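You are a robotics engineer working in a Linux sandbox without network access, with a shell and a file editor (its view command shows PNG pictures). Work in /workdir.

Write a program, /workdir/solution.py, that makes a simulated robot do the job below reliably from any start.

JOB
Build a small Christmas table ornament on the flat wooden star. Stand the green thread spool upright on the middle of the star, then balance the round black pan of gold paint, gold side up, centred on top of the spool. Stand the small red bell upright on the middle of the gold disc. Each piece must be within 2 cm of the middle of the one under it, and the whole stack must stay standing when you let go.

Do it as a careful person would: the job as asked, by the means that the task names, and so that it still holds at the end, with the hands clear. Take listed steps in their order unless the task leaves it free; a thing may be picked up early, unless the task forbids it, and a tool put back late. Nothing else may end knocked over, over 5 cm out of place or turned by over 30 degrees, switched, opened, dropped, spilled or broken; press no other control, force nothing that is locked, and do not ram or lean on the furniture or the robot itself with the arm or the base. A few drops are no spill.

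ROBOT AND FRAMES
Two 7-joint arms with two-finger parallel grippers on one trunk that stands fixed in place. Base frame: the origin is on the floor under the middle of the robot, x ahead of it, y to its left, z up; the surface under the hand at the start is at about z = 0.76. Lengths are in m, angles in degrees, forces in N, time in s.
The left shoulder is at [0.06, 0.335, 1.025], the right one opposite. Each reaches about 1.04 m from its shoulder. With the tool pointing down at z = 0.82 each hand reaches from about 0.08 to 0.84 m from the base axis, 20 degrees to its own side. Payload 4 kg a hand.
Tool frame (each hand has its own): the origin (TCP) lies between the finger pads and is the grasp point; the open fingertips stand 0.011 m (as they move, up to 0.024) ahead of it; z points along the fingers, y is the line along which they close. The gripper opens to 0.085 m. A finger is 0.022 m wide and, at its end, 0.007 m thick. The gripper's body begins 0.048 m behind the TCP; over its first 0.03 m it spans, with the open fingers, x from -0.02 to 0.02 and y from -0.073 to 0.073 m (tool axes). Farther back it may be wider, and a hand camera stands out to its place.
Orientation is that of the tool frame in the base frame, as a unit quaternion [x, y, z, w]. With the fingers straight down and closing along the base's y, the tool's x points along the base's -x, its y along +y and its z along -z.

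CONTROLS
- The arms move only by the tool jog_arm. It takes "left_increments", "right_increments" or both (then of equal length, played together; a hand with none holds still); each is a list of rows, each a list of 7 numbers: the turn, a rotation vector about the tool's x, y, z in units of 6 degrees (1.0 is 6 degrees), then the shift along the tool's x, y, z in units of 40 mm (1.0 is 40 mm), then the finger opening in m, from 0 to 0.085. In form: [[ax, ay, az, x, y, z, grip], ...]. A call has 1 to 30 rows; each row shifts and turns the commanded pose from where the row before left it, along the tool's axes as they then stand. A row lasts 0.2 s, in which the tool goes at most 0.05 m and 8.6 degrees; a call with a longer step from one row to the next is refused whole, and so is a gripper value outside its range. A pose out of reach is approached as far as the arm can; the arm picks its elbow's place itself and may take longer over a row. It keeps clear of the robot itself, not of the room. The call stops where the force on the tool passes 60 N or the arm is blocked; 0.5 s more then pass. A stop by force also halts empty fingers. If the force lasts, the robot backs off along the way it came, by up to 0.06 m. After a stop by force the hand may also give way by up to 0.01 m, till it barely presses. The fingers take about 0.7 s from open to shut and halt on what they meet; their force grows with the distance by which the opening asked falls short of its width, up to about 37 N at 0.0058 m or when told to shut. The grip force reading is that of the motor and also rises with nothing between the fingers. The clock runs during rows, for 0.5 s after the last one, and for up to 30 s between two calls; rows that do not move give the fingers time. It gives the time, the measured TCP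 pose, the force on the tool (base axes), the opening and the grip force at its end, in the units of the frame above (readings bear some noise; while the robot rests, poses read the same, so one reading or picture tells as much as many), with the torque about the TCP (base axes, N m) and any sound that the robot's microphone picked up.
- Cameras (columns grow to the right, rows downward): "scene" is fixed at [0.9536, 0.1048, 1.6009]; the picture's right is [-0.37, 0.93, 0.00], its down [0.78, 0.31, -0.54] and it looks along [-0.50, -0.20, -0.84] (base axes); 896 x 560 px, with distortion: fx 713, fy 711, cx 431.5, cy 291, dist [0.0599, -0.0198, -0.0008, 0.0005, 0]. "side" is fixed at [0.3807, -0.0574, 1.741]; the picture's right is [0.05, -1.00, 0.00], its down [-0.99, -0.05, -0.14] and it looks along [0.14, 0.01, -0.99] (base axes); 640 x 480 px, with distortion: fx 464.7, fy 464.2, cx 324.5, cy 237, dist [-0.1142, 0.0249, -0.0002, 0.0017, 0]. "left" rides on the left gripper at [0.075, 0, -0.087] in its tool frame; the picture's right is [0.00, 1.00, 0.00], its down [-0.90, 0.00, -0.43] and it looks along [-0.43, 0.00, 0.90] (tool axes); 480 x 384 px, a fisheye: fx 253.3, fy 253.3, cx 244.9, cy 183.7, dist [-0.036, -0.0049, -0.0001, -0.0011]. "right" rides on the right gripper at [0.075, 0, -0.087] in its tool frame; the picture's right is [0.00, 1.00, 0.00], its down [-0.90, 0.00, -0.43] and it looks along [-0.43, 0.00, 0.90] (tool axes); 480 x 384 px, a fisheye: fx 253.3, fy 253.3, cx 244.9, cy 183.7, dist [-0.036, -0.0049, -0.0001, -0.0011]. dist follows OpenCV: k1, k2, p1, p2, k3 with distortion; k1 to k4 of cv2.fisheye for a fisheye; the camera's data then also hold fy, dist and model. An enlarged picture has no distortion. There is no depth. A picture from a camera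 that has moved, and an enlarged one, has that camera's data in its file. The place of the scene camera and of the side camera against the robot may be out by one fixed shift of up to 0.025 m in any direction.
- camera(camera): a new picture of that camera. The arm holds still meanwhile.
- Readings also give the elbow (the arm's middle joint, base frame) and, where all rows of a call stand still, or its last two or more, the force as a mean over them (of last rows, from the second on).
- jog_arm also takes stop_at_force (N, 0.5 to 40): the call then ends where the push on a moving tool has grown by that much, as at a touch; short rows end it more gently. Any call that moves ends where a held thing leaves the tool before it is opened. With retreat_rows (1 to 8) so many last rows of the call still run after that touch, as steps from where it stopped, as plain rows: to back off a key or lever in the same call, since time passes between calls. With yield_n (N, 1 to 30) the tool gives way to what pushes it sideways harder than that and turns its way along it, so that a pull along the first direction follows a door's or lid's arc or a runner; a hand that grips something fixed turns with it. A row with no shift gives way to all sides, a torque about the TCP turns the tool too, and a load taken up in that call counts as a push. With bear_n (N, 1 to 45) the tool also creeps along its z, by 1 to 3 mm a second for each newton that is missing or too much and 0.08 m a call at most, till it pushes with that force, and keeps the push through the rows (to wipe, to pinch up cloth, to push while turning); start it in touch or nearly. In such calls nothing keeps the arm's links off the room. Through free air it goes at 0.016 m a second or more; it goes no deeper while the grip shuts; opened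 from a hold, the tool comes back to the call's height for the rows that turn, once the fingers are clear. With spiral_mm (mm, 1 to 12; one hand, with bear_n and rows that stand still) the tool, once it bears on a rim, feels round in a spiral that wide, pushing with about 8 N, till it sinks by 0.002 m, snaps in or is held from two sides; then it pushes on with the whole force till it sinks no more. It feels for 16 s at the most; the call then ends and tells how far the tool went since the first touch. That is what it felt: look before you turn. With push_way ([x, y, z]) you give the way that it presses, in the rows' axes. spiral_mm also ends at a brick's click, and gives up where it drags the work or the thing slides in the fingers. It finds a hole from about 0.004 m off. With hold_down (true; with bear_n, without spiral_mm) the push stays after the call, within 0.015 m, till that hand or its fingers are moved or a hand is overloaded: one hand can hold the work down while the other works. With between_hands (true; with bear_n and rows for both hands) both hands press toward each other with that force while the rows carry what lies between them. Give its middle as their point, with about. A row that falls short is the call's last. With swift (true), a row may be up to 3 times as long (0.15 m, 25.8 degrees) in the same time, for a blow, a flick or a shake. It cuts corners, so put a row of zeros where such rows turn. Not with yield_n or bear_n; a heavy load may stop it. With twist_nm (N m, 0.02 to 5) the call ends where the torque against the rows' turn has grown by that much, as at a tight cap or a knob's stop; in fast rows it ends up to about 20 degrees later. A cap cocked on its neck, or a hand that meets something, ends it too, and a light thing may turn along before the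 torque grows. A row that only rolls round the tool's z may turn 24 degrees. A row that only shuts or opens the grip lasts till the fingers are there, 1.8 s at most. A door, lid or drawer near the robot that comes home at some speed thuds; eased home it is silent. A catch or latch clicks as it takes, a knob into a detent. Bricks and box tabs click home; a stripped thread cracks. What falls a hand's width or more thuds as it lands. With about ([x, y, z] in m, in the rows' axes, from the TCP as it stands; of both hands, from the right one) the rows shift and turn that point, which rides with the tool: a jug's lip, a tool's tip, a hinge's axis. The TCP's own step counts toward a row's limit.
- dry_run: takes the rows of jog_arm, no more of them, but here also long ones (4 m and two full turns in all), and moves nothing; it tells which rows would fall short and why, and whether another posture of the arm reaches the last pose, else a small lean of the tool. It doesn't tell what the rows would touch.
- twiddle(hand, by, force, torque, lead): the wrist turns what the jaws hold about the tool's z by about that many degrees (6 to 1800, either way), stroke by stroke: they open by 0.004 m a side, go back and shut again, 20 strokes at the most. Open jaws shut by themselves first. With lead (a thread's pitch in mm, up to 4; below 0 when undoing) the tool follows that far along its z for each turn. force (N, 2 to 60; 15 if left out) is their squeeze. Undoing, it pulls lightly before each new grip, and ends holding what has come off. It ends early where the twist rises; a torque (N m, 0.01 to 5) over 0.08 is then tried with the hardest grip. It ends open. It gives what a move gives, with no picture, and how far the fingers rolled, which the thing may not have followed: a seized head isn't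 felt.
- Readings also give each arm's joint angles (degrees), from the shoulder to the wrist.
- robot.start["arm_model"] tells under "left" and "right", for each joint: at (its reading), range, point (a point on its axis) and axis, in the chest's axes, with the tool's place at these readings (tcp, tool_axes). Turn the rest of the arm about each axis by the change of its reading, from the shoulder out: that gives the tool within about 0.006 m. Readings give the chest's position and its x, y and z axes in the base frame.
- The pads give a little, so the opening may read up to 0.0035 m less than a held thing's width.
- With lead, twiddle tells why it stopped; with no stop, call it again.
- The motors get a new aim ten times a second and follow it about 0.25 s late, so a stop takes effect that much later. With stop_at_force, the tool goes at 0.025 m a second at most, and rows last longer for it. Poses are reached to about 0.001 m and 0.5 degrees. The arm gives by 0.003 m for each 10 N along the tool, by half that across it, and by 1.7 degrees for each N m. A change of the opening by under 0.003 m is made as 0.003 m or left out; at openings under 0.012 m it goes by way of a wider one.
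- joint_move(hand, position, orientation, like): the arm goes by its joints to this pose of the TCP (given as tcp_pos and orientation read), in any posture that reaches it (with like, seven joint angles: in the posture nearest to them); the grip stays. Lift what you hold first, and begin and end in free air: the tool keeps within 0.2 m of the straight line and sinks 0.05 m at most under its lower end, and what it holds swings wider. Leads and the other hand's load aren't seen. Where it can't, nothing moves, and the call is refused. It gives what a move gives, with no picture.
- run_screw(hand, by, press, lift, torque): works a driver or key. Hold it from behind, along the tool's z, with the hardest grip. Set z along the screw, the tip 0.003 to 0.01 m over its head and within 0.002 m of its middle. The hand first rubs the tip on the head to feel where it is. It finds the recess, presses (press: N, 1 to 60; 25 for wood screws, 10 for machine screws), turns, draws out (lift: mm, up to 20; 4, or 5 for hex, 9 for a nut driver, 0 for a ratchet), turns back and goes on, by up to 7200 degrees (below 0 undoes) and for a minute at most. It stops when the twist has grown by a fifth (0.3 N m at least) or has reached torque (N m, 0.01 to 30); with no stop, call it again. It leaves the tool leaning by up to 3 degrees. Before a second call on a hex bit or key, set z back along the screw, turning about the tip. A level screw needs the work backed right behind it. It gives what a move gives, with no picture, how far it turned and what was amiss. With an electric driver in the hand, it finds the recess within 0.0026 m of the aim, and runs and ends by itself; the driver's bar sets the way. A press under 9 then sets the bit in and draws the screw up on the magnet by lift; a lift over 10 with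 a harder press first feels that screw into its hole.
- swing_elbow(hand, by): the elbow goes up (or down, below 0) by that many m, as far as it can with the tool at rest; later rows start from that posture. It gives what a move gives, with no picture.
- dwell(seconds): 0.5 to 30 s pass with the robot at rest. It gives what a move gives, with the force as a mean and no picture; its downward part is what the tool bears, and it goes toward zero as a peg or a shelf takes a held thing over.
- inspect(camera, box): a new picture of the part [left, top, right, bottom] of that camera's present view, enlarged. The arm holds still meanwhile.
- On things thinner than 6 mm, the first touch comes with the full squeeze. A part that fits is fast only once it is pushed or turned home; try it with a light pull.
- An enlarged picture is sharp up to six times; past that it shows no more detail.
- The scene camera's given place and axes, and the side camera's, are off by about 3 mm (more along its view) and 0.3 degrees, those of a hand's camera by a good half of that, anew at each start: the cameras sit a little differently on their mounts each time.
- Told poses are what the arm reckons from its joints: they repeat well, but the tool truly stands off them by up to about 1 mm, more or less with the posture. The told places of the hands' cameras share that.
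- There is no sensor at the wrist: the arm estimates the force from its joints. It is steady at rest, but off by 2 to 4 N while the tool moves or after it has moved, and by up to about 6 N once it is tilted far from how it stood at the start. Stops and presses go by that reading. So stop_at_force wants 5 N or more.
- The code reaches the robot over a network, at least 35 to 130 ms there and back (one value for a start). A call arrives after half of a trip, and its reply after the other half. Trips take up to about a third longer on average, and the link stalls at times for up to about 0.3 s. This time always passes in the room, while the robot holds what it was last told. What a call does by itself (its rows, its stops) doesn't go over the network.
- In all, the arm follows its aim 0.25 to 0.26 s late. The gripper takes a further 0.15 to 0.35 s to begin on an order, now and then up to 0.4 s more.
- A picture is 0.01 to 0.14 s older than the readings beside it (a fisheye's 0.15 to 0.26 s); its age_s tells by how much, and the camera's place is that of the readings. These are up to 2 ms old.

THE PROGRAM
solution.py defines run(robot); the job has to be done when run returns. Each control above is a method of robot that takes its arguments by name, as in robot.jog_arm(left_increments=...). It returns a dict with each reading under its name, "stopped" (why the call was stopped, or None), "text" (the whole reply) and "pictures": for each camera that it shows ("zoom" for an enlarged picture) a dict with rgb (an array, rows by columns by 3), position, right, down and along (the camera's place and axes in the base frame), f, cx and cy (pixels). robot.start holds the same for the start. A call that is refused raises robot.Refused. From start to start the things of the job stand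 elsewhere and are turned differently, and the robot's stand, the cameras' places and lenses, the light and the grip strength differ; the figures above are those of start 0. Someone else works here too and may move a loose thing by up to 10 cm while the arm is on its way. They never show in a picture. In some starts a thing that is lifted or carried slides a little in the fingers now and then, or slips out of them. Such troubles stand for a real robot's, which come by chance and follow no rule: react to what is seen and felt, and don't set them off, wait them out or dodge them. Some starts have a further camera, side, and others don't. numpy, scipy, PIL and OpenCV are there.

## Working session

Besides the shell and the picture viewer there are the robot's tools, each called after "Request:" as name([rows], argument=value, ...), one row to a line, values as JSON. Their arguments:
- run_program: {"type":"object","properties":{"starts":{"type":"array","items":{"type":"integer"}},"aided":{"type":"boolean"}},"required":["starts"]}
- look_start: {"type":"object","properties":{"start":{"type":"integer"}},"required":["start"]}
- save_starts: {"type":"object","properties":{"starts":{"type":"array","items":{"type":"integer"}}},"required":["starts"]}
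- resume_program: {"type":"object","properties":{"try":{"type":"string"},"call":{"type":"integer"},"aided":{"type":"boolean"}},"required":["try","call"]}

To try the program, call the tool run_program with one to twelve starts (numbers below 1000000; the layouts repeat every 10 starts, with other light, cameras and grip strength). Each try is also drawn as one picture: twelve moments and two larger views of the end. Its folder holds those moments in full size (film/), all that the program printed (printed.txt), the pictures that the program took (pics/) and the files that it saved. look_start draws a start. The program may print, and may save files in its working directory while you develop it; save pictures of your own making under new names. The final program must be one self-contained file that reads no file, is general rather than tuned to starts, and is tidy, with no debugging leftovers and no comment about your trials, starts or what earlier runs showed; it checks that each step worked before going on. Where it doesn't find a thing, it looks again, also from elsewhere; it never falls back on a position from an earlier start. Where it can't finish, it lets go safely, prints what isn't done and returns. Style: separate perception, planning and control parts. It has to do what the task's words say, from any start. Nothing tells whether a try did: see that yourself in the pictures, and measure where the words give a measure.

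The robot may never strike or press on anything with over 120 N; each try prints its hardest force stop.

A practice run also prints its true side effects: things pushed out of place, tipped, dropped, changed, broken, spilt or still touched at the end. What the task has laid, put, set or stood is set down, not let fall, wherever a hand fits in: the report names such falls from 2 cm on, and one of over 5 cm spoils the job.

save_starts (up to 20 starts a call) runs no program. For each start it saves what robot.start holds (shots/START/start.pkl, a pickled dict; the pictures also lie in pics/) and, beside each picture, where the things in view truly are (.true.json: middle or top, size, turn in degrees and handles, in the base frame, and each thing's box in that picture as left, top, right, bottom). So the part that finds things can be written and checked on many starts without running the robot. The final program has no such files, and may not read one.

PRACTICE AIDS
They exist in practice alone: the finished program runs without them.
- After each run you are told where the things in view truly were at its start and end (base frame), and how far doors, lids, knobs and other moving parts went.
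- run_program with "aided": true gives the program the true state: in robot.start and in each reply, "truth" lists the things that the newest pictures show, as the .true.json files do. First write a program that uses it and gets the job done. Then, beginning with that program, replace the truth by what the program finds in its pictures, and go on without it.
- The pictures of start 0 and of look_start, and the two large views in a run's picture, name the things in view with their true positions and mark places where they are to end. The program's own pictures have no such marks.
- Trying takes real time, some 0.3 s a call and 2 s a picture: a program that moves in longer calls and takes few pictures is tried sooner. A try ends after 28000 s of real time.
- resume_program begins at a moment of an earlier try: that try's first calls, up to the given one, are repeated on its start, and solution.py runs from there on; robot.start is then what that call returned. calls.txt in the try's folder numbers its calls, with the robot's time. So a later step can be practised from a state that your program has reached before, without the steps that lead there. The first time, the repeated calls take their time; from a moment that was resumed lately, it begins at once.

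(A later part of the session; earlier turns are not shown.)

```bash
    """A way between two stances; where the direct one fails, the hand straightens on the way."""
    def eased(stance):
        untwisted, upright = stance.copy(), stance.copy()
        untwisted[3], upright[4] = bearing(side, stance), 0.0
        return [[], [untwisted], [upright, untwisted * [1, 1, 1, 1, 0]]]

    routes = []
    for leaving in eased(start):
        for arriving in eased(end):
            stops = [start, *leaving, *arriving[::-1], end]
            routes.append(np.vstack([sweep(side, a, b) for a, b in zip(stops, stops[1:])]))
    return min(routes, key=lambda route: 20 * np.isinf(reach_cost(side, route[2:])).sum() + len(route))


def plan_carry(eyes, side, start, end, held):
    """A route for a held piece that keeps it and the hand clear of whatever lies beneath."""
    route = plan_route(side, start, end)
    balls = np.vstack([*hand_balls(2 * held.piece.radius), load_balls(held)])
    lowest = np.max([load_depth(held, route[:, 4]), *hand_depths(2 * held.piece.radius, route[:, 4])], axis=0)
    needed = np.full(len(route), SAFE_Z)
    for level in np.arange(SAFE_Z, TABLE_Z + 0.03, -0.015):
        points = from_tool(raised(route, level + lowest - route[:, 2] - 0.012), balls[:, :3])
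        room = np.min([eyes.clearance(points) + (points[..., 2] > SAFE_Z)]
                      + [pose.distance(points) - 0.01 for pose in eyes.others(held.piece)], axis=0)
        needed[(room > balls[:, 3]).all(axis=1) & (needed < level + 0.02)] = level
    needed = maximum_filter1d(needed, 3) + lowest
    steps = np.arange(len(route))
    route[:, 2] = np.max(needed - 0.01 * np.abs(steps[:, None] - steps), axis=1)
    route[:, 2] = np.max([route[:, 2], start[2] + 0.02 - 0.01 * steps, end[2] - 0.01 * steps[::-1]], axis=0)
    return np.vstack([route, end])


def built_pieces(poses):
    """The pieces that stand as the job asks, from the star upward."""
    built = [STAR]
    for piece in ORDER[1:]:
        pose, under = poses.get(piece), poses[built[-1]]
        if not (pose and pose.tilt < 12 and abs(pose.bottom - under.top) < 0.008
                and apart(pose.centre, under.centre) < piece.tolerance):
            break
        built.append(piece)
    return built


def piece_in_the_way(poses, piece):
    """A later piece that lies on this one or where the stack is to grow, if there is one."""
    later = [poses[other] for other in ORDER[ORDER.index(piece) + 1:] if other in poses]
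    for pose in sorted(later, key=lambda pose: -pose.top):
        on_it = (pose.bottom > poses[piece].centre[2]
                 and apart(pose.centre, poses[piece].centre) < pose.piece.radius + piece.radius)
        if on_it or apart(pose.centre, poses[STAR].centre) < pose.piece.radius + PAN.radius + 0.012:
            return pose.piece
    return None


E
cat > dev/p4_control.py <<'E'
# =============================================================================
# Control
# =============================================================================

FAST, CARRYING, GENTLE, CREEPING = 0.045, 0.022, 0.005, 0.001   # metres for each row
TOUCH = 5.0                                                     # newtons


class Mishap(Exception):
    """A step went wrong; the job looks again and goes on from what it finds."""


class Hopeless(Exception):
    """The job cannot be finished."""


class Arm:
    def __init__(self, robot, side):
        self.robot, self.side = robot, side
        self.reading = robot.start
        self.opening = WIDE_OPEN
        self.held = None        # the held piece's pose in the tool frame
        picture = robot.start["pictures"][side]
        mount = {key: np.array(picture[key]) @ self.axes for key in ("right", "down", "along")}
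        self.mounted_lens = Lens({**picture, **mount,
                                  "position": (picture["position"] - self.position) @ self.axes})

    def read(self, name):
        return np.array(self.reading[f"{self.side}_{name}"], float)

    @property
    def position(self):
        return self.read("tcp_pos")

    @property
    def axes(self):
        return Rotation.from_quat(self.read("orientation")).as_matrix()

    @property
    def stance(self):
        axes = self.axes
        return np.array([*self.position, heading(axes[:, 1]) + 90,
                         np.degrees(np.arctan2(axes[2, 0], -axes[2, 2]))])

    @property
    def lens(self):
        """The hand's camera as it stands now."""
        picture = self.mounted_lens.picture
        turned = {key: self.axes @ picture[key] for key in ("right", "down", "along")}
        return Lens({**picture, **turned, "position": self.position + self.axes @ picture["position"]})

    @property
    def load(self):
        """The held piece's pose in the base frame."""
        return Pose(self.held.piece, self.position + self.axes @ self.held.centre, self.axes @ self.held.axes)

    def grips_something(self):
        return self.read("finger_force") > 1.5 and self.read("grip_width") > self.opening + 0.0008

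    def jog(self, rows, **guards):
        """Plays rows; tells whether a guard stopped them."""
        self.reading = self.robot.jog_arm(**{f"{self.side}_increments": rows}, **guards)
        if self.held and not self.grips_something():
            piece, self.held = self.held.piece, None
            raise Mishap(f"the {piece.name} slipped out of the fingers")
        if self.reading["stopped"] and not guards:
            raise Mishap(self.reading["stopped"])
        return bool(self.reading["stopped"])

    def rows_through(self, stances, pace):
        stances = np.vstack([self.stance, stances])
        stances[:, 3] = np.unwrap(stances[:, 3], period=360)
        steps = np.diff(stances, axis=0)
        turn_pace = 8.0 if pace == FAST else 6.0
        times = np.cumsum([0, *np.maximum(length(steps[:, :3]) / pace, length(steps[:, 3:]) / turn_pace) + 1e-6])
        moments = np.linspace(0, times[-1], int(np.ceil(times[-1])) + 1)[1:]
        rows, position, axes = [], self.position, self.axes
        for stance in np.column_stack([np.interp(moments, times, column) for column in stances.T]):
            turn = Rotation.from_matrix(axes.T @ stance_axes(stance)).as_rotvec(degrees=True)
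            rows.append(np.concatenate([turn / 6, (stance[:3] - position) @ axes / 0.04, [self.opening]]).tolist())
            position, axes = stance[:3], stance_axes(stance)
        return rows

    def follow(self, stances, pace, **guards):
        """Moves through stances; tells whether a guard stopped the move."""
        rows = self.rows_through(stances, pace)
        batch = 30 if guards else 12
        for first in range(0, len(rows), batch):
            if self.jog(rows[first:first + batch], **guards):
                return True
            if not guards:
                self.tuck_elbow()
        if length(self.position - np.atleast_2d(stances)[-1, :3]) > 0.008:
            raise Mishap(f"the {self.side} hand fell short of its aim")
        return False

    def tuck_elbow(self, beyond=0.42):
        """Swings the elbow back up when it strays outward, toward the room's walls."""
        elbow, shoulder = self.read("elbow"), SHOULDERS[self.side]
        swing = bearing(self.side, self.position - WRIST_TO_TCP * self.axes[:, 2])
        astray = SIDES[self.side] * (elbow - shoulder) @ [-sin(swing), cos(swing), 0]
        if SIDES[self.side] * elbow[1] > beyond and astray > 0.05:
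            self.reading = self.robot.swing_elbow(hand=self.side, by=0.2)

    def feel_down(self, z, pace, expected):
        """Lowers the tool to a height or until it touches something; tells whether it touched.

        A stop above the expected height counts only once a second try gets no farther.
        """
        target = raised(self.stance, z - self.position[2])
        for _ in range(4):
            before = self.position[2]
            if not self.follow(target, pace, stop_at_force=TOUCH):
                return False
            if self.position[2] < expected + 0.002 or self.position[2] > before - 0.002:
                break
            pace = CREEPING
        return True

    def set_fingers(self, opening):
        self.opening = float(opening)
        self.jog([[0.0] * 6 + [self.opening]] * 2)

    def let_go(self, opening):
        self.held = None
        for _ in range(3):
            self.set_fingers(opening)
            if self.read("grip_width") > opening - 0.003:
                return
        raise Mishap("the fingers did not open")

    def rise(self):
        target = overhead(self.stance)
        if target[2] > self.position[2] + 0.004:
            self.follow(target, CARRYING)

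    def travel(self, stance):
        """Takes the empty hand to a stance, above everything on the table."""
        self.rise()
        self.follow(overhead(plan_route(self.side, self.stance, stance)), FAST)

    def unwind(self):
        """Turns the camera's side of the hand outward, where the last joint has room either way."""
        model = self.robot.start["arm_model"][self.side]
        twist = np.sign(model["axis"][6][2]) * self.read("joint angles")[6]
        twist += wrap(self.stance[3] - bearing(self.side, self.position) - twist)
        self.follow(self.stance - np.outer(np.linspace(0, twist, 8), [0, 0, 0, 1, 0]), FAST)
        self.tuck_elbow(beyond=0.0)

    def park(self):
        if length(self.position - PARKED[self.side][:3]) > 0.02:
            self.travel(PARKED[self.side])

    def straighten(self):
        """Parks by a joint move, which also undoes a posture that has run into its limits."""
        parked = PARKED[self.side]
        self.reading = self.robot.joint_move(
            hand=self.side, position=parked[:3].tolist(), like=[0, 0, 0, 115, 0, 65, 0],
            orientation=Rotation.from_matrix(stance_axes(parked)).as_quat().tolist())


E
cat > dev/p5_job.py <<'E'
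# =============================================================================
# The job
# =============================================================================

MOST_STEPS = 120


def slanted(ways):
    """The cost of camera directions that are too steep or too flat to show a piece's side."""
    return ((angle_between(ways, UP) - 42) / 8) ** 2


class Job:
    def __init__(self, robot):
        self.robot = robot
        self.arms = {side: Arm(robot, side) for side in SIDES}
        self.arm = self.arms["right"]       # the arm at work; the other one stays parked
        self.eyes = Eyes(robot)
        self.poses = self.eyes.poses
        self.examined = set()               # pieces measured from close by since the last handling
        self.last_places = {}

    def use(self, side):
        if side != self.arm.side:
            self.arm.park()
            self.arm = self.arms[side]

    # ---- looking -------------------------------------------------------------------------------

    def look_at(self, target, radius, wish):
        """Moves a hand's camera to where it sees a target, and takes a picture."""
        for arm in sorted(self.arms.values(), key=lambda arm: arm is not self.arm):
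            stance = plan_look(arm.side, arm.stance, arm.mounted_lens, WIDE_OPEN, target, radius, wish)
            if stance is not None:
                self.use(arm.side)
                arm.rise()
                arm.opening = WIDE_OPEN
                arm.travel(stance)
                return self.eyes.picture(arm.side)
        raise Mishap("no hand can get a view of that place")

    def glance(self, cameras):
        """Seeks every missing piece with the given cameras as they stand."""
        views = {camera: self.eyes.picture(camera) for camera in cameras}
        for piece in reversed(ORDER):
            if piece not in self.poses:
                pose = self.eyes.sight(piece, views)
                if pose:
                    self.poses[piece] = pose

    def find(self, piece):
        """Seeks a piece with the fixed cameras, then with the arms away, then all over the table."""
        self.glance(self.eyes.fixed + [self.arm.side])
        if piece not in self.poses:
            self.arm.park()
            self.glance(self.eyes.fixed)
        places = [np.array([x, y, TABLE_Z]) for y in (-0.33, -0.1, 0.1, 0.35) for x in (0.48, 0.78)]
        if piece in self.last_places:
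            places.sort(key=lambda place: apart(place, self.last_places[piece]))
            places.insert(0, self.last_places[piece])
        for place in places:
            if piece in self.poses:
                return
            self.use("left" if place[1] > 0 else "right")
            view = self.look_at(place, 0.06, slanted)
            pose = self.eyes.sight(piece, {self.arm.side: view})
            if pose:
                self.poses[piece] = pose
        if piece not in self.poses:
            raise Hopeless(f"the {piece.name} is nowhere to be seen")

    def close_ups(self, wide, group):
        """An enlarged view of each pose; one view serves for pieces that stand on one another."""
        views = {}
        for pose in sorted(group, key=lambda pose: -pose.piece.extent):
            radius = pose.piece.extent
            views[pose.piece] = (
                next((view for view in views.values() if view and view.shows(pose.centre, radius + 0.008)), None)
                or self.eyes.enlarge(self.arm.side, wide, pose.centre, radius + 0.03) or wide)
        return views

    def examine(self, piece):
        """Measures a piece and its neighbours from two sides with the hand's camera."""
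        site = self.last_places[piece] = self.poses[piece].centre
        group = [pose for pose in self.poses.values() if apart(pose.centre, site) < 0.08]
        radius = 0.05 if len(group) > 1 else piece.extent + 0.015
        site = np.mean([pose.centre for pose in group if apart(pose.centre, site) < 0.03], axis=0)
        first = self.look_at(site, radius, slanted)
        first_views = self.close_ups(first, group)
        second = self.look_at(site, radius, lambda ways: (
            slanted(ways) + 8 * ramp(angle_between(ways, first.position - site), 50, 0) ** 1.5))
        second_views = self.close_ups(second, group)
        measured = []
        for pose in sorted(group, key=lambda pose: -pose.top):
            views = [first_views[pose.piece], second_views[pose.piece]]
            pose = self.eyes.recognise(pose.piece, views, pose.centre, max(pose.bottom, TABLE_Z))
            if pose.piece is SPOOL and pose.quality > LIKELY:
                pose = self.check_spool_ends(pose, views)
            self.eyes.note(pose)
            measured.append(pose)
        for pose in reversed(measured):
            self.eyes.note(pose)
        self.examined |= {pose.piece for pose in measured if pose.piece in self.poses}

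    def check_spool_ends(self, pose, views):
        """Tells the spool's top from its foot, from one more side if neither end shows well."""
        if any(other.bottom > pose.centre[2] and apart(other.centre, pose.centre) < 0.03
               for other in self.eyes.others(SPOOL)):
            return pose if pose.tilt < 90 else replace(pose, axes=pose.axes * [1, -1, -1])
        view = max(views, key=lambda view: abs(end_on(pose, view)))
        if abs(end_on(pose, view)) < 0.5:
            wide = self.look_at(pose.centre, 0.035, lambda ways: 20 * (1 - np.abs(ways @ pose.axis)))
            view = self.close_ups(wide, [pose])[SPOOL]
        seen = fit(pose, [view], self.eyes.others(SPOOL), SLIDING)
        return replace(pose, axes=orient_spool(replace(seen, axes=pose.axes), view).axes)

    def recheck(self, pose, freedom):
        """Measures a piece once more with the hand's camera as it stands."""
        view = self.eyes.enlarge(self.arm.side, self.arm.lens, pose.centre, pose.piece.extent + 0.016)
        return fit(pose, [view], self.eyes.others(pose.piece), freedom) if view else replace(pose, quality=0.0)

    # ---- handling ------------------------------------------------------------------------------

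    def pick(self, piece, grasp):
        arm, pose = self.arm, self.poses[piece]
        arm.rise()
        arm.opening = approach_opening(piece)
        arm.travel(overhead(grasp.stance))
        arm.follow(raised(grasp.stance, min(0.045, arm.position[2] - grasp.stance[2])), CARRYING)
        arm.feel_down(grasp.stance[2] + 0.008, GENTLE, grasp.stance[2] + 0.008)
        seen = self.recheck(pose, RESTING)
        if seen.quality < 0.4 or apart(seen.centre, pose.centre) > 0.007:
            del self.poses[piece]
            raise Mishap(f"the {piece.name} is no longer where it was")
        if arm.position[2] > grasp.stance[2] + 0.011:
            raise Mishap(f"the hand met something above the {piece.name}")
        arm.follow(grasp.stance, 1.5 * CREEPING, stop_at_force=TOUCH)
        arm.set_fingers(grasp.width)
        if arm.read("finger_force") < 6 and grasp.width > 0.015:
            arm.set_fingers(grasp.width - 0.003)
        del self.poses[piece]
        if not arm.grips_something() or arm.read("grip_width") > 2 * piece.radius + 0.004:
            raise Mishap(f"the fingers did not get hold of the {piece.name}")
        arm.held = in_tool_frame(pose, arm.position, arm.axes)

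    def carry(self, stance):
        arm = self.arm
        arm.follow(plan_carry(self.eyes, arm.side, arm.stance, stance, arm.held), CARRYING)

    def measure_load(self):
        """The held piece's pose in the tool frame as the camera sees it, since it may have slid."""
        arm = self.arm
        seen = self.recheck(arm.load, HELD)
        return in_tool_frame(seen, arm.position, arm.axes) if seen.quality > 0.45 else arm.held

    def set_down(self, stance, sunk):
        """Lowers the held piece until it is borne; `sunk` is how far it seems to have slid down."""
        arm = self.arm
        expected = stance[2] - sunk
        above = raised(stance, max(-sunk, 0) + 0.007)
        arm.follow(raised(above, 0.008), CARRYING)
        arm.follow(above, GENTLE, stop_at_force=TOUCH)
        return arm.feel_down(min(expected, stance[2]) - 0.005, CREEPING, expected)

    def release(self, level):
        arm = self.arm
        pose = arm.load
        arm.let_go(min(approach_opening(pose.piece) + 0.01 * (pose.tilt > 15), WIDE_OPEN))
        self.poses[pose.piece] = pose.set_on(level)
        arm.rise()

    def stack(self, under):
        """Stands the held piece on the top of the stack; tells whether that could be done."""
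        arm, eyes = self.arm, self.eyes
        release = plan_stacking(eyes, arm.side, arm.held, under)
        if release.cost > DETOUR:
            return False
        self.carry(plan_last_look(eyes, arm.side, arm.stance, arm.mounted_lens, arm.held, release.stance, under))
        seen = self.recheck(under, RESTING)
        if seen.quality < SURE:
            found = eyes.sight(under.piece, {arm.side: eyes.picture(arm.side)}, near=under.centre)
            seen = found if found and found.quality > seen.quality else seen
        if seen.quality < 0.45 or seen.tilt > 12:
            return False
        if under.piece is not STAR and apart(seen.centre, under.centre) > 0.012:
            return False
        under = self.poses[under.piece] = seen.set_on(TABLE_Z if under.piece is STAR else under.bottom)
        held = self.measure_load()
        release = plan_stacking(eyes, arm.side, held, under, keep_yaw=release.stance[3])
        if release.cost > DETOUR:
            return False
        sunk = load_depth(held, release.stance[4]) - load_depth(arm.held, release.stance[4])
        arm.held = held
        arm.follow(sweep(arm.side, arm.stance, raised(release.stance, arm.position[2] - release.stance[2])), CARRYING)
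        if not self.set_down(release.stance, sunk):
            return False
        self.release(under.top)
        return True

    def put_aside(self):
        """Sets the held piece down on a spare place of the table."""
        arm = self.arm
        release = Parking(self.eyes, arm.held.piece, arm.load.centre).plan(arm.side, arm.held)
        if release.stance is None:
            arm.feel_down(TABLE_Z, GENTLE, TABLE_Z)
        else:
            self.carry(raised(release.stance, 0.03))
            self.set_down(release.stance, 0.0)
        self.release(TABLE_Z)

    def recover(self):
        """Brings the hand, empty and open, back above the things on the table."""
        arm = self.arm
        if arm.held:
            self.put_aside()
        arm.let_go(min(max(arm.opening, arm.read("grip_width")) + 0.012, WIDE_OPEN))
        arm.rise()

    # ---- deciding ------------------------------------------------------------------------------

    def step(self):
        """Does the next thing that the job needs; tells whether the ornament stands finished."""
        if STAR not in self.poses:
            self.find(STAR)
        built = built_pieces(self.poses)
        if len(built) > 1 and built[-1] not in self.examined:
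            self.examine(built[-1])
            return False
        if len(built) == len(ORDER):
            return True
        piece, under = ORDER[len(built)], self.poses[built[-1]]
        if piece not in self.poses:
            self.find(piece)
            return False
        blocker = piece_in_the_way(self.poses, piece)
        if blocker:
            piece, under = blocker, None
        grasp = plan_grasp(self.eyes, self.poses[piece], under, self.arm.side)
        if piece not in self.examined:
            self.use(grasp.side or self.arm.side)
            self.examine(piece)
            return False
        if grasp.stance is None:
            raise Hopeless(f"no hand can grasp the {piece.name} where it lies")
        self.use(grasp.side)
        self.examined.discard(piece)
        self.pick(piece, grasp)
        self.examined.clear()
        if not (under and self.stack(under)):
            self.put_aside()
        return False

    def build(self):
        for arm in self.arms.values():
            arm.unwind()
            arm.park()
        for _ in range(MOST_STEPS):
            try:
                if self.step():
                    return
            except (Mishap, self.robot.Refused) as mishap:
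                print(f"Looking again: {mishap}")
                self.recover()
        raise Hopeless("too many tries went wrong")


def run(robot):
    job = Job(robot)
    try:
        job.build()
        print("The ornament stands.")
    except (Hopeless, Mishap, robot.Refused) as reason:
        print(f"Not done: {reason}")
    job.arm.park()
E
sed -i 's/^TUMBLING = .*/&\nRESTING = (0.01, 0.01, 0.0005, 1.0, 1.0, 20.0)\nHELD = (0.004, 0.004, 0.004, 6.0, 6.0, 6.0)/' dev/p2_perception.py
cat > dev/debug.py <<'E'


# ---- development logging ----
import time as _time, pickle as _pickle
_N={'thread spool':'spool','wooden star':'star','gold paint pan':'pan','bell ornament':'bell'}
_S={'n':0,'truth':{}, 'clock':0}
np.set_printoptions(precision=4,suppress=True,linewidth=200)
def LOG(*a):
    with open('log.txt','a') as f: print(f"[{_S['n']:3d} {_S['clock']:5.0f}]",*a,file=f)
def _p(p):
    return 'None' if p is None else f"{p.piece.name.split()[-1]} c={p.centre.round(4)} tilt={p.tilt:.0f} hd={heading(p.axis):.0f} bot={p.bottom:.4f} q={p.quality:.2f}"
def _err(p):
    t=_S['truth'].get(p.piece.name.split()[-1]) if p is not None else None
    if not t: return ''
    c=np.array(t['centre'])
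    if p.piece is STAR: c=c-0.0043*np.array([cos(t['yaw']+90),sin(t['yaw']+90),0])
    return f" err={((p.centre-c)*1000).round(1)} ttilt={t['tilt']}"
class _Spy:
    def __init__(s,r): s._r=r; s.start=r.start; s.Refused=r.Refused; s._t(r.start)
    def _t(s,rep):
        for t in rep.get('truth') or []:
            if t['name'] in _N:
                k=_N[t['name']];o=_S['truth'].get(k);_S['truth'][k]=t
                if o is None or length(np.array(o['centre'])-t['centre'])>.0015 or abs(o['tilt']-t['tilt'])>2: LOG('      truth',k,t['centre'],t['tilt'])
    def __getattr__(s,name):
        def f(**kw):
            rep=getattr(s._r,name)(**kw);_S['n']+=1;_S['clock']=rep.get('clock',_S['clock'])
            if name in('jog_arm','swing_elbow','joint_move'):
                h=kw.get('hand') or ('left' if 'left_increments' in kw else 'right')
                LOG('   ',name[:5],h[0],len(kw.get(h+'_increments',[])),rep[h+'_tcp_pos'],'w',rep[h+'_grip_width'],rep[h+'_finger_force'],'Fz',rep[h+'_force'][2],'q',[int(x) for x in rep[h+'_joint angles']],'ey',rep[h+'_elbow'][1],(rep['stopped'] or '')[:75].replace('the force on the tool changed by as much as','TOUCH'), 'SHORT' if 'out of reach' in rep['text'] else '')
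            else: LOG('   ',name,kw.get('camera',''),kw.get('box',''))
            s._t(rep);return rep
        return f
def _wrap(owner,name,show):
    g=owner[name] if isinstance(owner,dict) else getattr(owner,name)
    def f(*a,**k):
        t=_time.process_time();r=g(*a,**k);LOG(name,show(a,r),f'({_time.process_time()-t:.1f}s)');return r
    if isinstance(owner,dict): owner[name]=f
    else: setattr(owner,name,f)
_wrap(Eyes,'recognise',lambda a,r:f'{len(a[2])}v '+_p(r)+_err(r))
_wrap(Job,'recheck',lambda a,r:_p(r)+_err(r)+f' moved={((r.centre-a[1].centre)*1000).round(1)}')
_wrap(Job,'check_spool_ends',lambda a,r:_p(r))
_wrap(Job,'stack',lambda a,r:r)
_wrap(Job,'put_aside',lambda a,r:r)
_wrap(Job,'set_down',lambda a,r:f'{a[1]} sunk={a[2]:.4f} touched={r} dz={a[0].arm.position[2]-a[1][2]:.4f}')
_wrap(globals(),'plan_grasp',lambda a,r:f'{a[1].piece.name} {r}')
_run=run
def run(robot):
    import builtins
    op=builtins.print
    def pr(*a,**k):
        if 'file' not in k: LOG('PRINT',*a)
        op(*a,**k)
    globals()['print']=pr
    _run(_Spy(robot))
E
cat > dev/mk.sh <<'E'
#!/bin/bash
cd /workdir; cat dev/p[1-5]_*.py > solution.py; for f in "$@"; do cat dev/$f.py >> solution.py; done; python3 -c "import solution"
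E
chmod +x dev/mk.sh; dev/mk.sh debug; python3 dev/t_coarse.py $(seq 0 9) | grep pan
```

```text
paint pan ('scene',) true [0.54 0.55 1.   1.  ] false [0.42 0.78 0.78] wrong first 1 10 [(2, 0.55, 0.78, (0.26, 0.64))]
paint pan ('side',) true [0.   0.62 1.   1.  ] false [0.86 0.97 0.97] wrong first 2 10 [(3, 0.68, 0.83, (0.43, 0.42)), (5, 0.0, 0.97, (0.62, 0.08))]
paint pan ('left', 'right') true [0.   0.27 0.78 1.  ] false [0.43 0.48 0.66] wrong first 6 20 []
```

Request:
run_program(starts=[4], aided=true)

```text
start 4: the program ran to its end; ended at 751 s after 789 calls; force stops 0; side effects: spool tipped; spool was dropped, not set down; picture: runs/006_start4/film.png
truly, at the start (base frame, m): thread spool middle [0.748, 0.177, 0.781], turned -73.0 degrees; wooden star middle [0.414, 0.021, 0.762], turned 80.0 degrees; gold paint pan middle [0.41, -0.246, 0.765], turned -110.0 degrees; bell ornament middle [0.403, -0.163, 0.769], turned -110.0 degrees; gift tag middle [0.665, -0.255, 0.76], its own corners [[0.624, -0.22, 0.76], [0.617, -0.279, 0.76], [0.706, -0.29, 0.76], [0.713, -0.231, 0.76]], 100% lying open; gift tag middle [0.67, -0.16, 0.76], its own corners [[0.623, -0.134, 0.76], [0.628, -0.194, 0.76], [0.717, -0.186, 0.76], [0.712, -0.126, 0.76]], 100% lying open; ink pad lid middle [0.674, -0.38, 0.777], turned to -0.0 degrees (shut 0.0, open 150.0); ink pad middle [0.675, -0.38, 0.767], turned -90.0 degrees; creasing pen middle [0.71, 0.026, 0.765], turned 6.0 degrees; paper burnisher middle [0.702, -0.035, 0.763], turned -4.0 degrees; star stamp middle [0.79, -0.28, 0.79], turned -98.0 degrees; striped card middle [0.775, 0.304, 0.76], its own corners [[0.625, 0.414, 0.76], [0.623, 0.2, 0.76], [0.92, 0.196, 0.76], [0.922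, 0.411, 0.76]], 100% lying open; ruler middle [0.814, 0.295, 0.761], turned -91.0 degrees; bonbon charm middle [0.704, 0.49, 0.763], turned -117.0 degrees; glue stick cap middle [0.85, -0.07, 0.831], turned -90.0 degrees; glue stick middle [0.85, -0.07, 0.797], turned -90.0 degrees
truly, at the end (base frame, m): thread spool middle [0.444, 0.085, 0.774], turned -128.0 degrees; wooden star middle [0.43, -0.029, 0.762], turned 79.0 degrees; gold paint pan middle [0.41, -0.246, 0.765], turned -110.0 degrees; bell ornament middle [0.403, -0.163, 0.769], turned -110.0 degrees; ink pad lid middle [0.674, -0.38, 0.777], turned to -0.0 degrees (shut 0.0, open 150.0); ink pad middle [0.675, -0.38, 0.767], turned -90.0 degrees; gift tag middle [0.665, -0.255, 0.76], its own corners [[0.624, -0.22, 0.76], [0.617, -0.279, 0.76], [0.706, -0.29, 0.76], [0.713, -0.231, 0.76]], 100% lying open
truly, parts that move: ink pad lid turns from 0 (shut) to 150 (open) degrees: -0 at the start, -0 to -0 on the way, -0 at the end
pool slipped out of the fingers
Looking again: the fingers did not get hold of the thread spool
Looking again: the fingers did not get hold of the thread spool
Looking again: the fingers did not get hold of the thread spool
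Looking again: the fingers did not get hold of the thread spool
Looking again: the fingers did not get hold of the thread spool
Looking again: the fingers did not get hold of the thread spool
Looking again: the fingers did not get hold of the thread spool
Looking again: the fingers did not get hold of the thread spool
Looking again: the fingers did not get hold of the thread spool
Looking again: the fingers did not get hold of the thread spool
Looking again: the fingers did not get hold of the thread spool
Looking again: the fingers did not get hold of the thread spool
Looking again: the fingers did not get hold of the thread spool
Looking again: the fingers did not get hold of the thread spool
Looking again: the fingers did not get hold of the thread spool
Looking again: the fingers did not get hold of the thread spool
Looking again: the fingers did not get hold of the thread spool
Looking again: the fingers did not get hold of the thread spool
Looking again: the fingers did not get hold of the thread spool
Looking again: the fingers did not get hold of the thread spool
Looking again: the fingers did not get hold of the thread spool
Looking again: the fingers did not get hold of the thread spool
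Looking again: the fingers did not get hold of the thread spool
Looking again: the fingers did not get hold of the thread spool
Looking again: the fingers did not get hold of the thread spool
Looking again: the fingers did not get hold of the thread spool
Looking again: the fingers did not get hold of the thread spool
Looking again: the fingers did not get hold of the thread spool
Looking again: the fingers did not get hold of the thread spool
Looking again: the fingers did not get hold of the thread spool
Looking again: the fingers did not get hold of the thread spool
Looking again: the fingers did not get hold of the thread spool
Looking again: the fingers did not get hold of the thread spool
Looking again: the fingers did not get hold of the thread spool
Looking again: the fingers did not get hold of the thread spool
Looking again: the fingers did not get hold of the thread spool
Looking again: the fingers did not get hold of the thread spool
Looking again: the fingers did not get hold of the thread spool
Not done: too many tries went wrong
```

```bash
cd /workdir; grep -vE "   (jog_a|inspect|camera)|truth" runs/006*/log.txt | cut -c1-190 | head -50
```

```text
[ 10    14] recognise 1v bell c=[ 0.4025 -0.1621  0.761 ] tilt=0 hd=-69 bot=0.7520 q=0.88 err=[-0.5  0.9 -8. ] ttilt=0 (0.1s)
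[ 11    14] recognise 1v pan c=[ 0.3939 -0.2424  0.7678] tilt=1 hd=19 bot=0.7617 q=0.82 err=[-16.1   3.6   2.8] ttilt=0 (0.2s)
[ 12    14] recognise 1v spool c=[0.7316 0.1773 0.7854] tilt=1 hd=-24 bot=0.7638 q=0.88 err=[-16.4   0.3   4.4] ttilt=0 (0.1s)
[ 13    14] recognise 1v star c=[0.402 0.022 0.765] tilt=1 hd=-64 bot=0.7618 q=0.79 err=[-16.3   1.7   3. ] ttilt=0 (0.3s)
[ 14    14] recognise 1v star c=[0.4048 0.0163 0.7712] tilt=0 hd=-117 bot=0.7683 q=0.78 err=[-13.4  -4.    9.2] ttilt=0 (0.3s)
[ 15    14] recognise 1v star c=[ 0.7559 -0.2891  0.7634] tilt=0 hd=34 bot=0.7608 q=0.09 err=[ 337.7 -309.3    1.4] ttilt=0 (0.3s)
[ 16    14] recognise 1v star c=[ 0.6244 -0.251   0.7653] tilt=1 hd=149 bot=0.7621 q=0.18 err=[ 206.2 -271.3    3.3] ttilt=0 (0.4s)
[ 17    14] recognise 1v star c=[ 0.678  -0.2537  0.7638] tilt=0 hd=50 bot=0.7610 q=0.17 err=[ 259.8 -274.     1.8] ttilt=0 (0.3s)
[ 18    14] recognise 1v star c=[ 0.6761 -0.2488  0.7653] tilt=1 hd=74 bot=0.7623 q=0.20 err=[ 257.8 -269.     3.3] ttilt=0 (0.4s)
[ 18    14] plan_grasp thread spool Grasp(cost=np.float64(1.2494654888184482), side='left', stance=array([  0.7311,   0.1782,   0.8051, -58.2119,   5.    ]), width=0.0235) (0.3s)
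[ 24    23] recognise 2v spool c=[0.7488 0.1762 0.7844] tilt=1 hd=-141 bot=0.7628 q=0.76 err=[ 0.8 -0.8  3.4] ttilt=0 (0.7s)
[ 24    23] check_spool_ends spool c=[0.7488 0.1762 0.7844] tilt=1 hd=-141 bot=0.7628 q=0.76 (0.0s)
[ 24    23] plan_grasp thread spool Grasp(cost=np.float64(2.7148421082716774), side='left', stance=array([0.7478, 0.1762, 0.8014, 2.0208, 5.    ]), width=0.0235) (0.2s)
[ 28    30] recheck spool c=[0.7485 0.1752 0.7825] tilt=0 hd=-50 bot=0.7610 q=0.84 err=[ 0.5 -1.8  1.5] ttilt=0 moved=[-0.3 -1.1  0.8] (0.0s)
[ 32    38] PRINT Looking again: the thread spool slipped out of the fingers
[ 37    39] recognise 1v spool c=[0.4396 0.1083 0.7717] tilt=89 hd=149 bot=0.7574 q=0.84 err=[-20.4   2.3  -2.3] ttilt=90 (0.1s)
[ 37    39] plan_grasp thread spool Grasp(cost=np.float64(20.526563676067255), side='left', stance=array([  0.4368,   0.11  ,   0.7853, 328.9384,  30.    ]), width=0.0235) (0.2s)
[ 43    44] recognise 2v spool c=[0.4598 0.1051 0.7752] tilt=88 hd=149 bot=0.7606 q=0.82 err=[-0.2 -0.9  1.2] ttilt=90 (0.2s)
[ 43    44] check_spool_ends spool c=[0.4598 0.1051 0.7752] tilt=88 hd=149 bot=0.7606 q=0.82 (0.0s)
[ 43    44] plan_grasp thread spool Grasp(cost=np.float64(7.300505204775499), side='left', stance=array([  0.4564,   0.1071,   0.7882, 328.9779,  35.    ]), width=0.0235) (0.2s)
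[ 47    51] recheck spool c=[0.4603 0.1057 0.7745] tilt=89 hd=149 bot=0.7601 q=0.74 err=[ 0.3 -0.3  0.5] ttilt=90 moved=[ 0.5  0.6 -0.1] (0.0s)
[ 52    59] PRINT Looking again: the thread spool slipped out of the fingers
[ 57    60] recognise 1v spool c=[0.4237 0.0888 0.77  ] tilt=89 hd=141 bot=0.7557 q=0.84 err=[-22.3   1.8  -4. ] ttilt=90 (0.1s)
[ 57    60] plan_grasp thread spool Grasp(cost=np.float64(90.96132156989664), side='left', stance=array([  0.4241,   0.0885,   0.7834, 321.3783,  -5.    ]), width=0.0235) (0.2s)
[ 64    65] recognise 2v spool c=[0.4455 0.086  0.774 ] tilt=89 hd=142 bot=0.7598 q=0.81 err=[-0.5 -1.   0. ] ttilt=90 (0.2s)
[ 64    65] check_spool_ends spool c=[0.4455 0.086  0.774 ] tilt=89 hd=142 bot=0.7598 q=0.81 (0.0s)
[ 64    65] recognise 2v star c=[0.4175 0.0181 0.7637] tilt=1 hd=-56 bot=0.7606 q=0.81 err=[-0.7 -2.1  1.7] ttilt=0 (0.1s)
[ 64    65] plan_grasp thread spool Grasp(cost=np.float64(85.05363264749332), side='left', stance=array([  0.4455,   0.086 ,   0.7877, 321.8613,   0.    ]), width=0.0235) (0.3s)
[ 68    70] recheck spool c=[0.4457 0.0851 0.7743] tilt=89 hd=142 bot=0.7601 q=0.84 err=[-0.3 -1.9  0.3] ttilt=90 moved=[ 0.2 -0.8  0.1] (0.0s)
[ 71    74] PRINT Looking again: the fingers did not get hold of the thread spool
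[ 77    77] recognise 1v spool c=[0.4224 0.0873 0.7697] tilt=89 hd=141 bot=0.7553 q=0.84 err=[-21.6   2.3  -4.3] ttilt=90 (0.1s)
[ 77    77] plan_grasp thread spool Grasp(cost=np.float64(20.43539411428273), side='left', stance=array([  0.4199,   0.0893,   0.7833, 321.3078,  30.    ]), width=0.0235) (0.2s)
[ 85    82] recognise 2v spool c=[0.445  0.0838 0.7759] tilt=89 hd=142 bot=0.7616 q=0.81 err=[ 1.  -1.2  1.9] ttilt=90 (0.2s)
[ 85    82] check_spool_ends spool c=[0.445  0.0838 0.7759] tilt=89 hd=142 bot=0.7616 q=0.81 (0.0s)
[ 85    82] recognise 2v star c=[0.4181 0.018  0.765 ] tilt=1 hd=-57 bot=0.7621 q=0.79 err=[-0.2 -2.2  3. ] ttilt=0 (0.5s)
[ 85    82] plan_grasp thread spool Grasp(cost=np.float64(85.35913010947739), side='left', stance=array([  0.4442,   0.0844,   0.7877, 321.9733,  10.    ]), width=0.0235) (0.3s)
[ 89    89] recheck spool c=[0.4449 0.084  0.7742] tilt=89 hd=142 bot=0.7599 q=0.84 err=[ 0.9 -1.   0.2] ttilt=90 moved=[-0.1  0.1 -0.1] (0.0s)
[ 92    93] PRINT Looking again: the fingers did not get hold of the thread spool
[ 98    96] recognise 1v spool c=[0.4228 0.0872 0.7701] tilt=89 hd=141 bot=0.7557 q=0.84 err=[-21.2   2.2  -3.9] ttilt=90 (0.1s)
[ 98    96] plan_grasp thread spool Grasp(cost=np.float64(16.20498275296797), side='left', stance=array([  0.4203,   0.0893,   0.7837, 321.3759,  30.    ]), width=0.0235) (0.2s)
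[106   101] recognise 2v spool c=[0.4449 0.0837 0.7749] tilt=90 hd=142 bot=0.7608 q=0.81 err=[ 0.9 -1.3  0.9] ttilt=90 (0.2s)
[106   101] check_spool_ends spool c=[0.4449 0.0837 0.7749] tilt=90 hd=142 bot=0.7608 q=0.81 (0.0s)
[106   101] recognise 2v star c=[ 0.4353 -0.0312  0.7661] tilt=0 hd=-104 bot=0.7634 q=0.42 err=[ 1.1 -1.4  4.1] ttilt=0 (0.4s)
[110   101] recognise 1v star c=[ 0.4155 -0.0275  0.7629] tilt=1 hd=-127 bot=0.7598 q=0.80 err=[-18.7   2.3   0.9] ttilt=0 (0.1s)
[110   101] plan_grasp thread spool Grasp(cost=np.float64(85.9825610419626), side='left', stance=array([  0.4442,   0.0843,   0.7875, 321.9992,  10.    ]), width=0.0235) (0.3s)
[114   109] recheck spool c=[0.4444 0.0842 0.774 ] tilt=90 hd=142 bot=0.7598 q=0.84 err=[ 0.4 -0.8 -0. ] ttilt=90 moved=[-0.6  0.4 -0.1] (0.0s)
[117   113] PRINT Looking again: the fingers did not get hold of the thread spool
[123   116] recognise 1v spool c=[0.4228 0.0872 0.7701] tilt=89 hd=141 bot=0.7557 q=0.84 err=[-21.2   2.2  -3.9] ttilt=90 (0.1s)
[123   116] plan_grasp thread spool Grasp(cost=np.float64(21.827232487146468), side='left', stance=array([  0.4203,   0.0893,   0.7837, 321.384 ,  30.    ]), width=0.0235) (0.2s)
[129   120] recognise 2v spool c=[0.4447 0.0843 0.7743] tilt=90 hd=142 bot=0.7602 q=0.82 err=[ 0.7 -0.7  0.3] ttilt=90 (0.2s)
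```

```bash
cd /workdir && cat dev/mk.sh && wc -l dev/p*.py dev/debug.py && cat dev/p1_models.py
```

```text
#!/bin/bash
cd /workdir; cat dev/p[1-5]_*.py > solution.py; for f in "$@"; do cat dev/$f.py >> solution.py; done; python3 -c "import solution"
  229 dev/p1_models.py
  453 dev/p2_perception.py
  347 dev/p3_planning.py
  161 dev/p4_control.py
  274 dev/p5_job.py
   55 dev/debug.py
 1519 total
"""Stacks the spool on the wooden star, the paint pan on the spool and the bell on the pan.

Parts: models (shapes and frames), perception, planning, control and the job itself.
Lengths are in metres and angles in degrees, in the base frame unless said otherwise.
"""
from dataclasses import dataclass, replace
from functools import cached_property

import cv2
import numpy as np
from scipy.ndimage import maximum_filter, maximum_filter1d
from scipy.spatial.transform import Rotation

# =============================================================================
# Models
# =============================================================================

TABLE_Z = 0.76
UP = np.array([0.0, 0.0, 1.0])


def sin(degrees):
    return np.sin(np.radians(degrees))


def cos(degrees):
    return np.cos(np.radians(degrees))


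def wrap(degrees):
    return (degrees + 180) % 360 - 180


def length(vectors):
    return np.linalg.norm(vectors, axis=-1)


def unit(vectors):
    return vectors / (length(vectors)[..., None] + 1e-12)


def heading(vectors):
    return np.degrees(np.arctan2(vectors[..., 1], vectors[..., 0]))


def angle_between(a, b):
    return np.degrees(np.arccos(np.clip(np.sum(unit(a) * unit(b), axis=-1), -1, 1)))


def apart(a, b):
    """Level distance between points."""
    return length((a - b)[..., :2])


def at_height(point, z):
    return np.array([point[0], point[1], z])


def turned_part(*rings):
    """Corner points of a convex solid of revolution, given as (radius, height) rings."""
    angles = np.arange(0, 360, 10)
    return np.vstack([np.column_stack([r * cos(angles), r * sin(angles), np.full(angles.size, z)])
                      for r, z in rings])


def star_arms(outer, inner, thickness):
    """Corner points of the five convex arms of a flat star."""
    return [np.array([[r * cos(tip + off), r * sin(tip + off), z] for z in (0, thickness)
                      for r, off in ((inner, -36), (outer, 0), (inner, 36), (inner / 2, 180))])
            for tip in range(0, 360, 72)]


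@dataclass(frozen=True, eq=False)
class Piece:
    name: str
    radius: float
    height: float
    parts: list              # (colour, corners of a convex part), measured from the foot's middle
    rest_tilts: tuple        # tilts at which it can lie on the table
    tolerance: float = 0.0   # accepted offset from the middle of the piece under it
    rights_from: float = 0.0  # tilt from which it settles upright by itself
    grip_height: tuple = ()  # where the pads hold it above its foot: (standing, tipped)
    grip_width: tuple = ()   # opening to ask for a moderate squeeze: (standing, tipped)
    grip_depth: tuple = ()   # how far the fingertips pass that place: (standing, tipped)

    @cached_property
    def centred_parts(self):
        return [(colour, corners - UP * self.height / 2) for colour, corners in self.parts]

    @property
    def extent(self):
        return np.hypot(self.radius, self.height / 2)


STAR = Piece("wooden star", 0.045, 0.005,
             [("wood", arm) for arm in star_arms(0.045, 0.021, 0.005)], (0,))
SPOOL = Piece("thread spool", 0.014, 0.043,
              [("white", turned_part((0.0125, 0), (0.014, 0.002), (0.0135, 0.005))),
               ("green", turned_part((0.0125, 0.005), (0.0125, 0.038))),
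               ("white", turned_part((0.0135, 0.038), (0.014, 0.041), (0.0125, 0.043)))],
              (0, 90, 180), tolerance=0.011, rights_from=12,
              grip_height=(0.030, 0.0215), grip_width=(0.0235, 0.0235), grip_depth=(0.012, 0.010))
PAN = Piece("paint pan", 0.029, 0.011,
            [("black", turned_part((0.029, 0), (0.029, 0.011))),
             ("gold", turned_part((0.0255, 0.0111)))],
            (0, 90, 180), tolerance=0.007, rights_from=72,
            grip_height=(0.007, 0.0055), grip_width=(0.0535, 0.0535), grip_depth=(0.006, 0.008))
BELL = Piece("bell", 0.011, 0.018,
             [("red", turned_part((0.011, 0), (0.008, 0.005))),
              ("red", turned_part((0.008, 0.005), (0.007, 0.0135), (0.004, 0.018)))],
             (0, 107, 180), tolerance=0.014, rights_from=30,
             grip_height=(0.008, 0.002), grip_width=(0.012, 0.0155), grip_depth=(0.004, 0.006))
ORDER = (STAR, SPOOL, PAN, BELL)


@dataclass(frozen=True, eq=False)
class Pose:
    """Where a piece is: its middle, its axes (z runs from foot to top) and how well it was seen."""
    piece: Piece
    centre: np.ndarray
    axes: np.ndarray
    quality: float = 0.0

    @staticmethod
    def resting(piece, place, tilt=0.0, towards=0.0, level=TABLE_Z):
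        """The piece on a level surface, its top tilted towards the given heading."""
        axes = Rotation.from_euler("ZY", [towards, tilt], degrees=True).as_matrix()
        return Pose(piece, at_height(place, 0.0), axes).set_on(level)

    @property
    def axis(self):
        return self.axes[:, 2]

    @property
    def tilt(self):
        return angle_between(self.axis, UP)

    @cached_property
    def parts(self):
        return [(colour, self.centre + corners @ self.axes.T)
                for colour, corners in self.piece.centred_parts]

    @property
    def bottom(self):
        return min(corners[:, 2].min() for _, corners in self.parts)

    @property
    def top(self):
        return max(corners[:, 2].max() for _, corners in self.parts)

    def set_on(self, level):
        return replace(self, centre=self.centre + UP * (level - self.bottom))

    def distance(self, points):
        """Signed distance of points from the cylinder that encloses the piece."""
        local = (points - self.centre) @ self.axes
        out = np.stack([length(local[..., :2]) - self.piece.radius,
                        np.abs(local[..., 2]) - self.piece.height / 2], axis=-1)
        return length(np.maximum(out, 0)) + np.minimum(out.max(axis=-1), 0)


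SIDES = {"left": 1, "right": -1}
SHOULDERS = {side: np.array([0.06, 0.335 * sign, 1.025]) for side, sign in SIDES.items()}
UPPER_ARM, FOREARM, WRIST_TO_TCP = 0.421, 0.314, 0.310
FARTHEST = 1.0          # level reach from a shoulder
FINGER_HALF_WIDTH = 0.011
WIDE_OPEN = 0.085

# A stance is a tool pose with a level closing line: [x, y, z, yaw, lean]. The yaw is the heading
# of the camera's side of the hand; a positive lean tips the fingers from straight down that way.
PARKED = {side: np.array([0.33, 0.335 * sign, 1.0, 0.0, 0.0]) for side, sign in SIDES.items()}


def tool_axes(yaw, lean):
    yaw, lean = np.broadcast_arrays(yaw, lean)
    x = np.stack([cos(yaw) * cos(lean), sin(yaw) * cos(lean), sin(lean)], axis=-1)
    z = np.stack([cos(yaw) * sin(lean), sin(yaw) * sin(lean), -cos(lean)], axis=-1)
    return np.stack([x, np.cross(z, x), z], axis=-1)


def stance_axes(stances):
    return tool_axes(stances[..., 3], stances[..., 4])


def stances_at(places, tool_point, yaw, lean):
    """Stances that bring a point of the tool frame to the given places."""
    tcp = places - tool_axes(yaw, lean) @ tool_point
    return np.stack(np.broadcast_arrays(*np.moveaxis(tcp, -1, 0), yaw, lean), axis=-1)


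def raised(stances, by):
    return stances + np.multiply.outer(by, [0, 0, 1, 0, 0])


def from_tool(stances, points):
    """Points of the tool frame in the base frame, for each stance."""
    return stances[..., None, :3] + points @ np.swapaxes(stance_axes(stances), -1, -2)


def fingertip(opening):
    """How far the fingertips stand ahead of the TCP; they swing forward as they close."""
    return np.interp(opening, [0.0, 0.02, 0.04, 0.058, 0.07, 0.085],
                     [0.0243, 0.0241, 0.0223, 0.0193, 0.0161, 0.0108])


def hand_balls(opening):
    """Balls (x, y, z, radius) that cover the hand in the tool frame: the fingers' and the rest."""
    tip, half = fingertip(opening), opening / 2
    finger = [(x, half + 0.004, tip - 0.004, 0.004) for x in (-0.007, 0.0, 0.007)]
    finger += [(x, half + 0.007, tip - back, 0.007) for x in (-0.005, 0.005) for back in (0.014, 0.03)]
    body = [(0, half + 0.011, tip - 0.053, 0.013), (0, half + 0.026, tip - 0.056, 0.012),
            (0, 0.062, -0.072, 0.016), (0, 0.016, -0.068, 0.021), (0, 0, -0.135, 0.048),
            (-0.046, 0.008, -0.094, 0.013), (0.080, 0.003, -0.102, 0.019)]
    return [np.vstack([balls, np.multiply(balls, [1, -1, 1, 1])]) for balls in (finger, body)]


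def hand_depths(opening, lean):
    """How far the fingers and how far the rest of the hand reach below the TCP."""
    body = hand_balls(opening)[1]
    fingers = fingertip(opening) * cos(lean) + FINGER_HALF_WIDTH * np.abs(sin(lean))
    return fingers, np.max(body[:, 3] - tool_axes(0.0, lean)[..., 2, :] @ body[:, :3].T, axis=-1)


def load_depth(held, lean):
    """How far a held piece, given in the tool frame, reaches below the TCP."""
    corners = np.vstack([corners for _, corners in held.parts])
    return -np.min(tool_axes(0.0, lean)[..., 2, :] @ corners.T, axis=-1)
```

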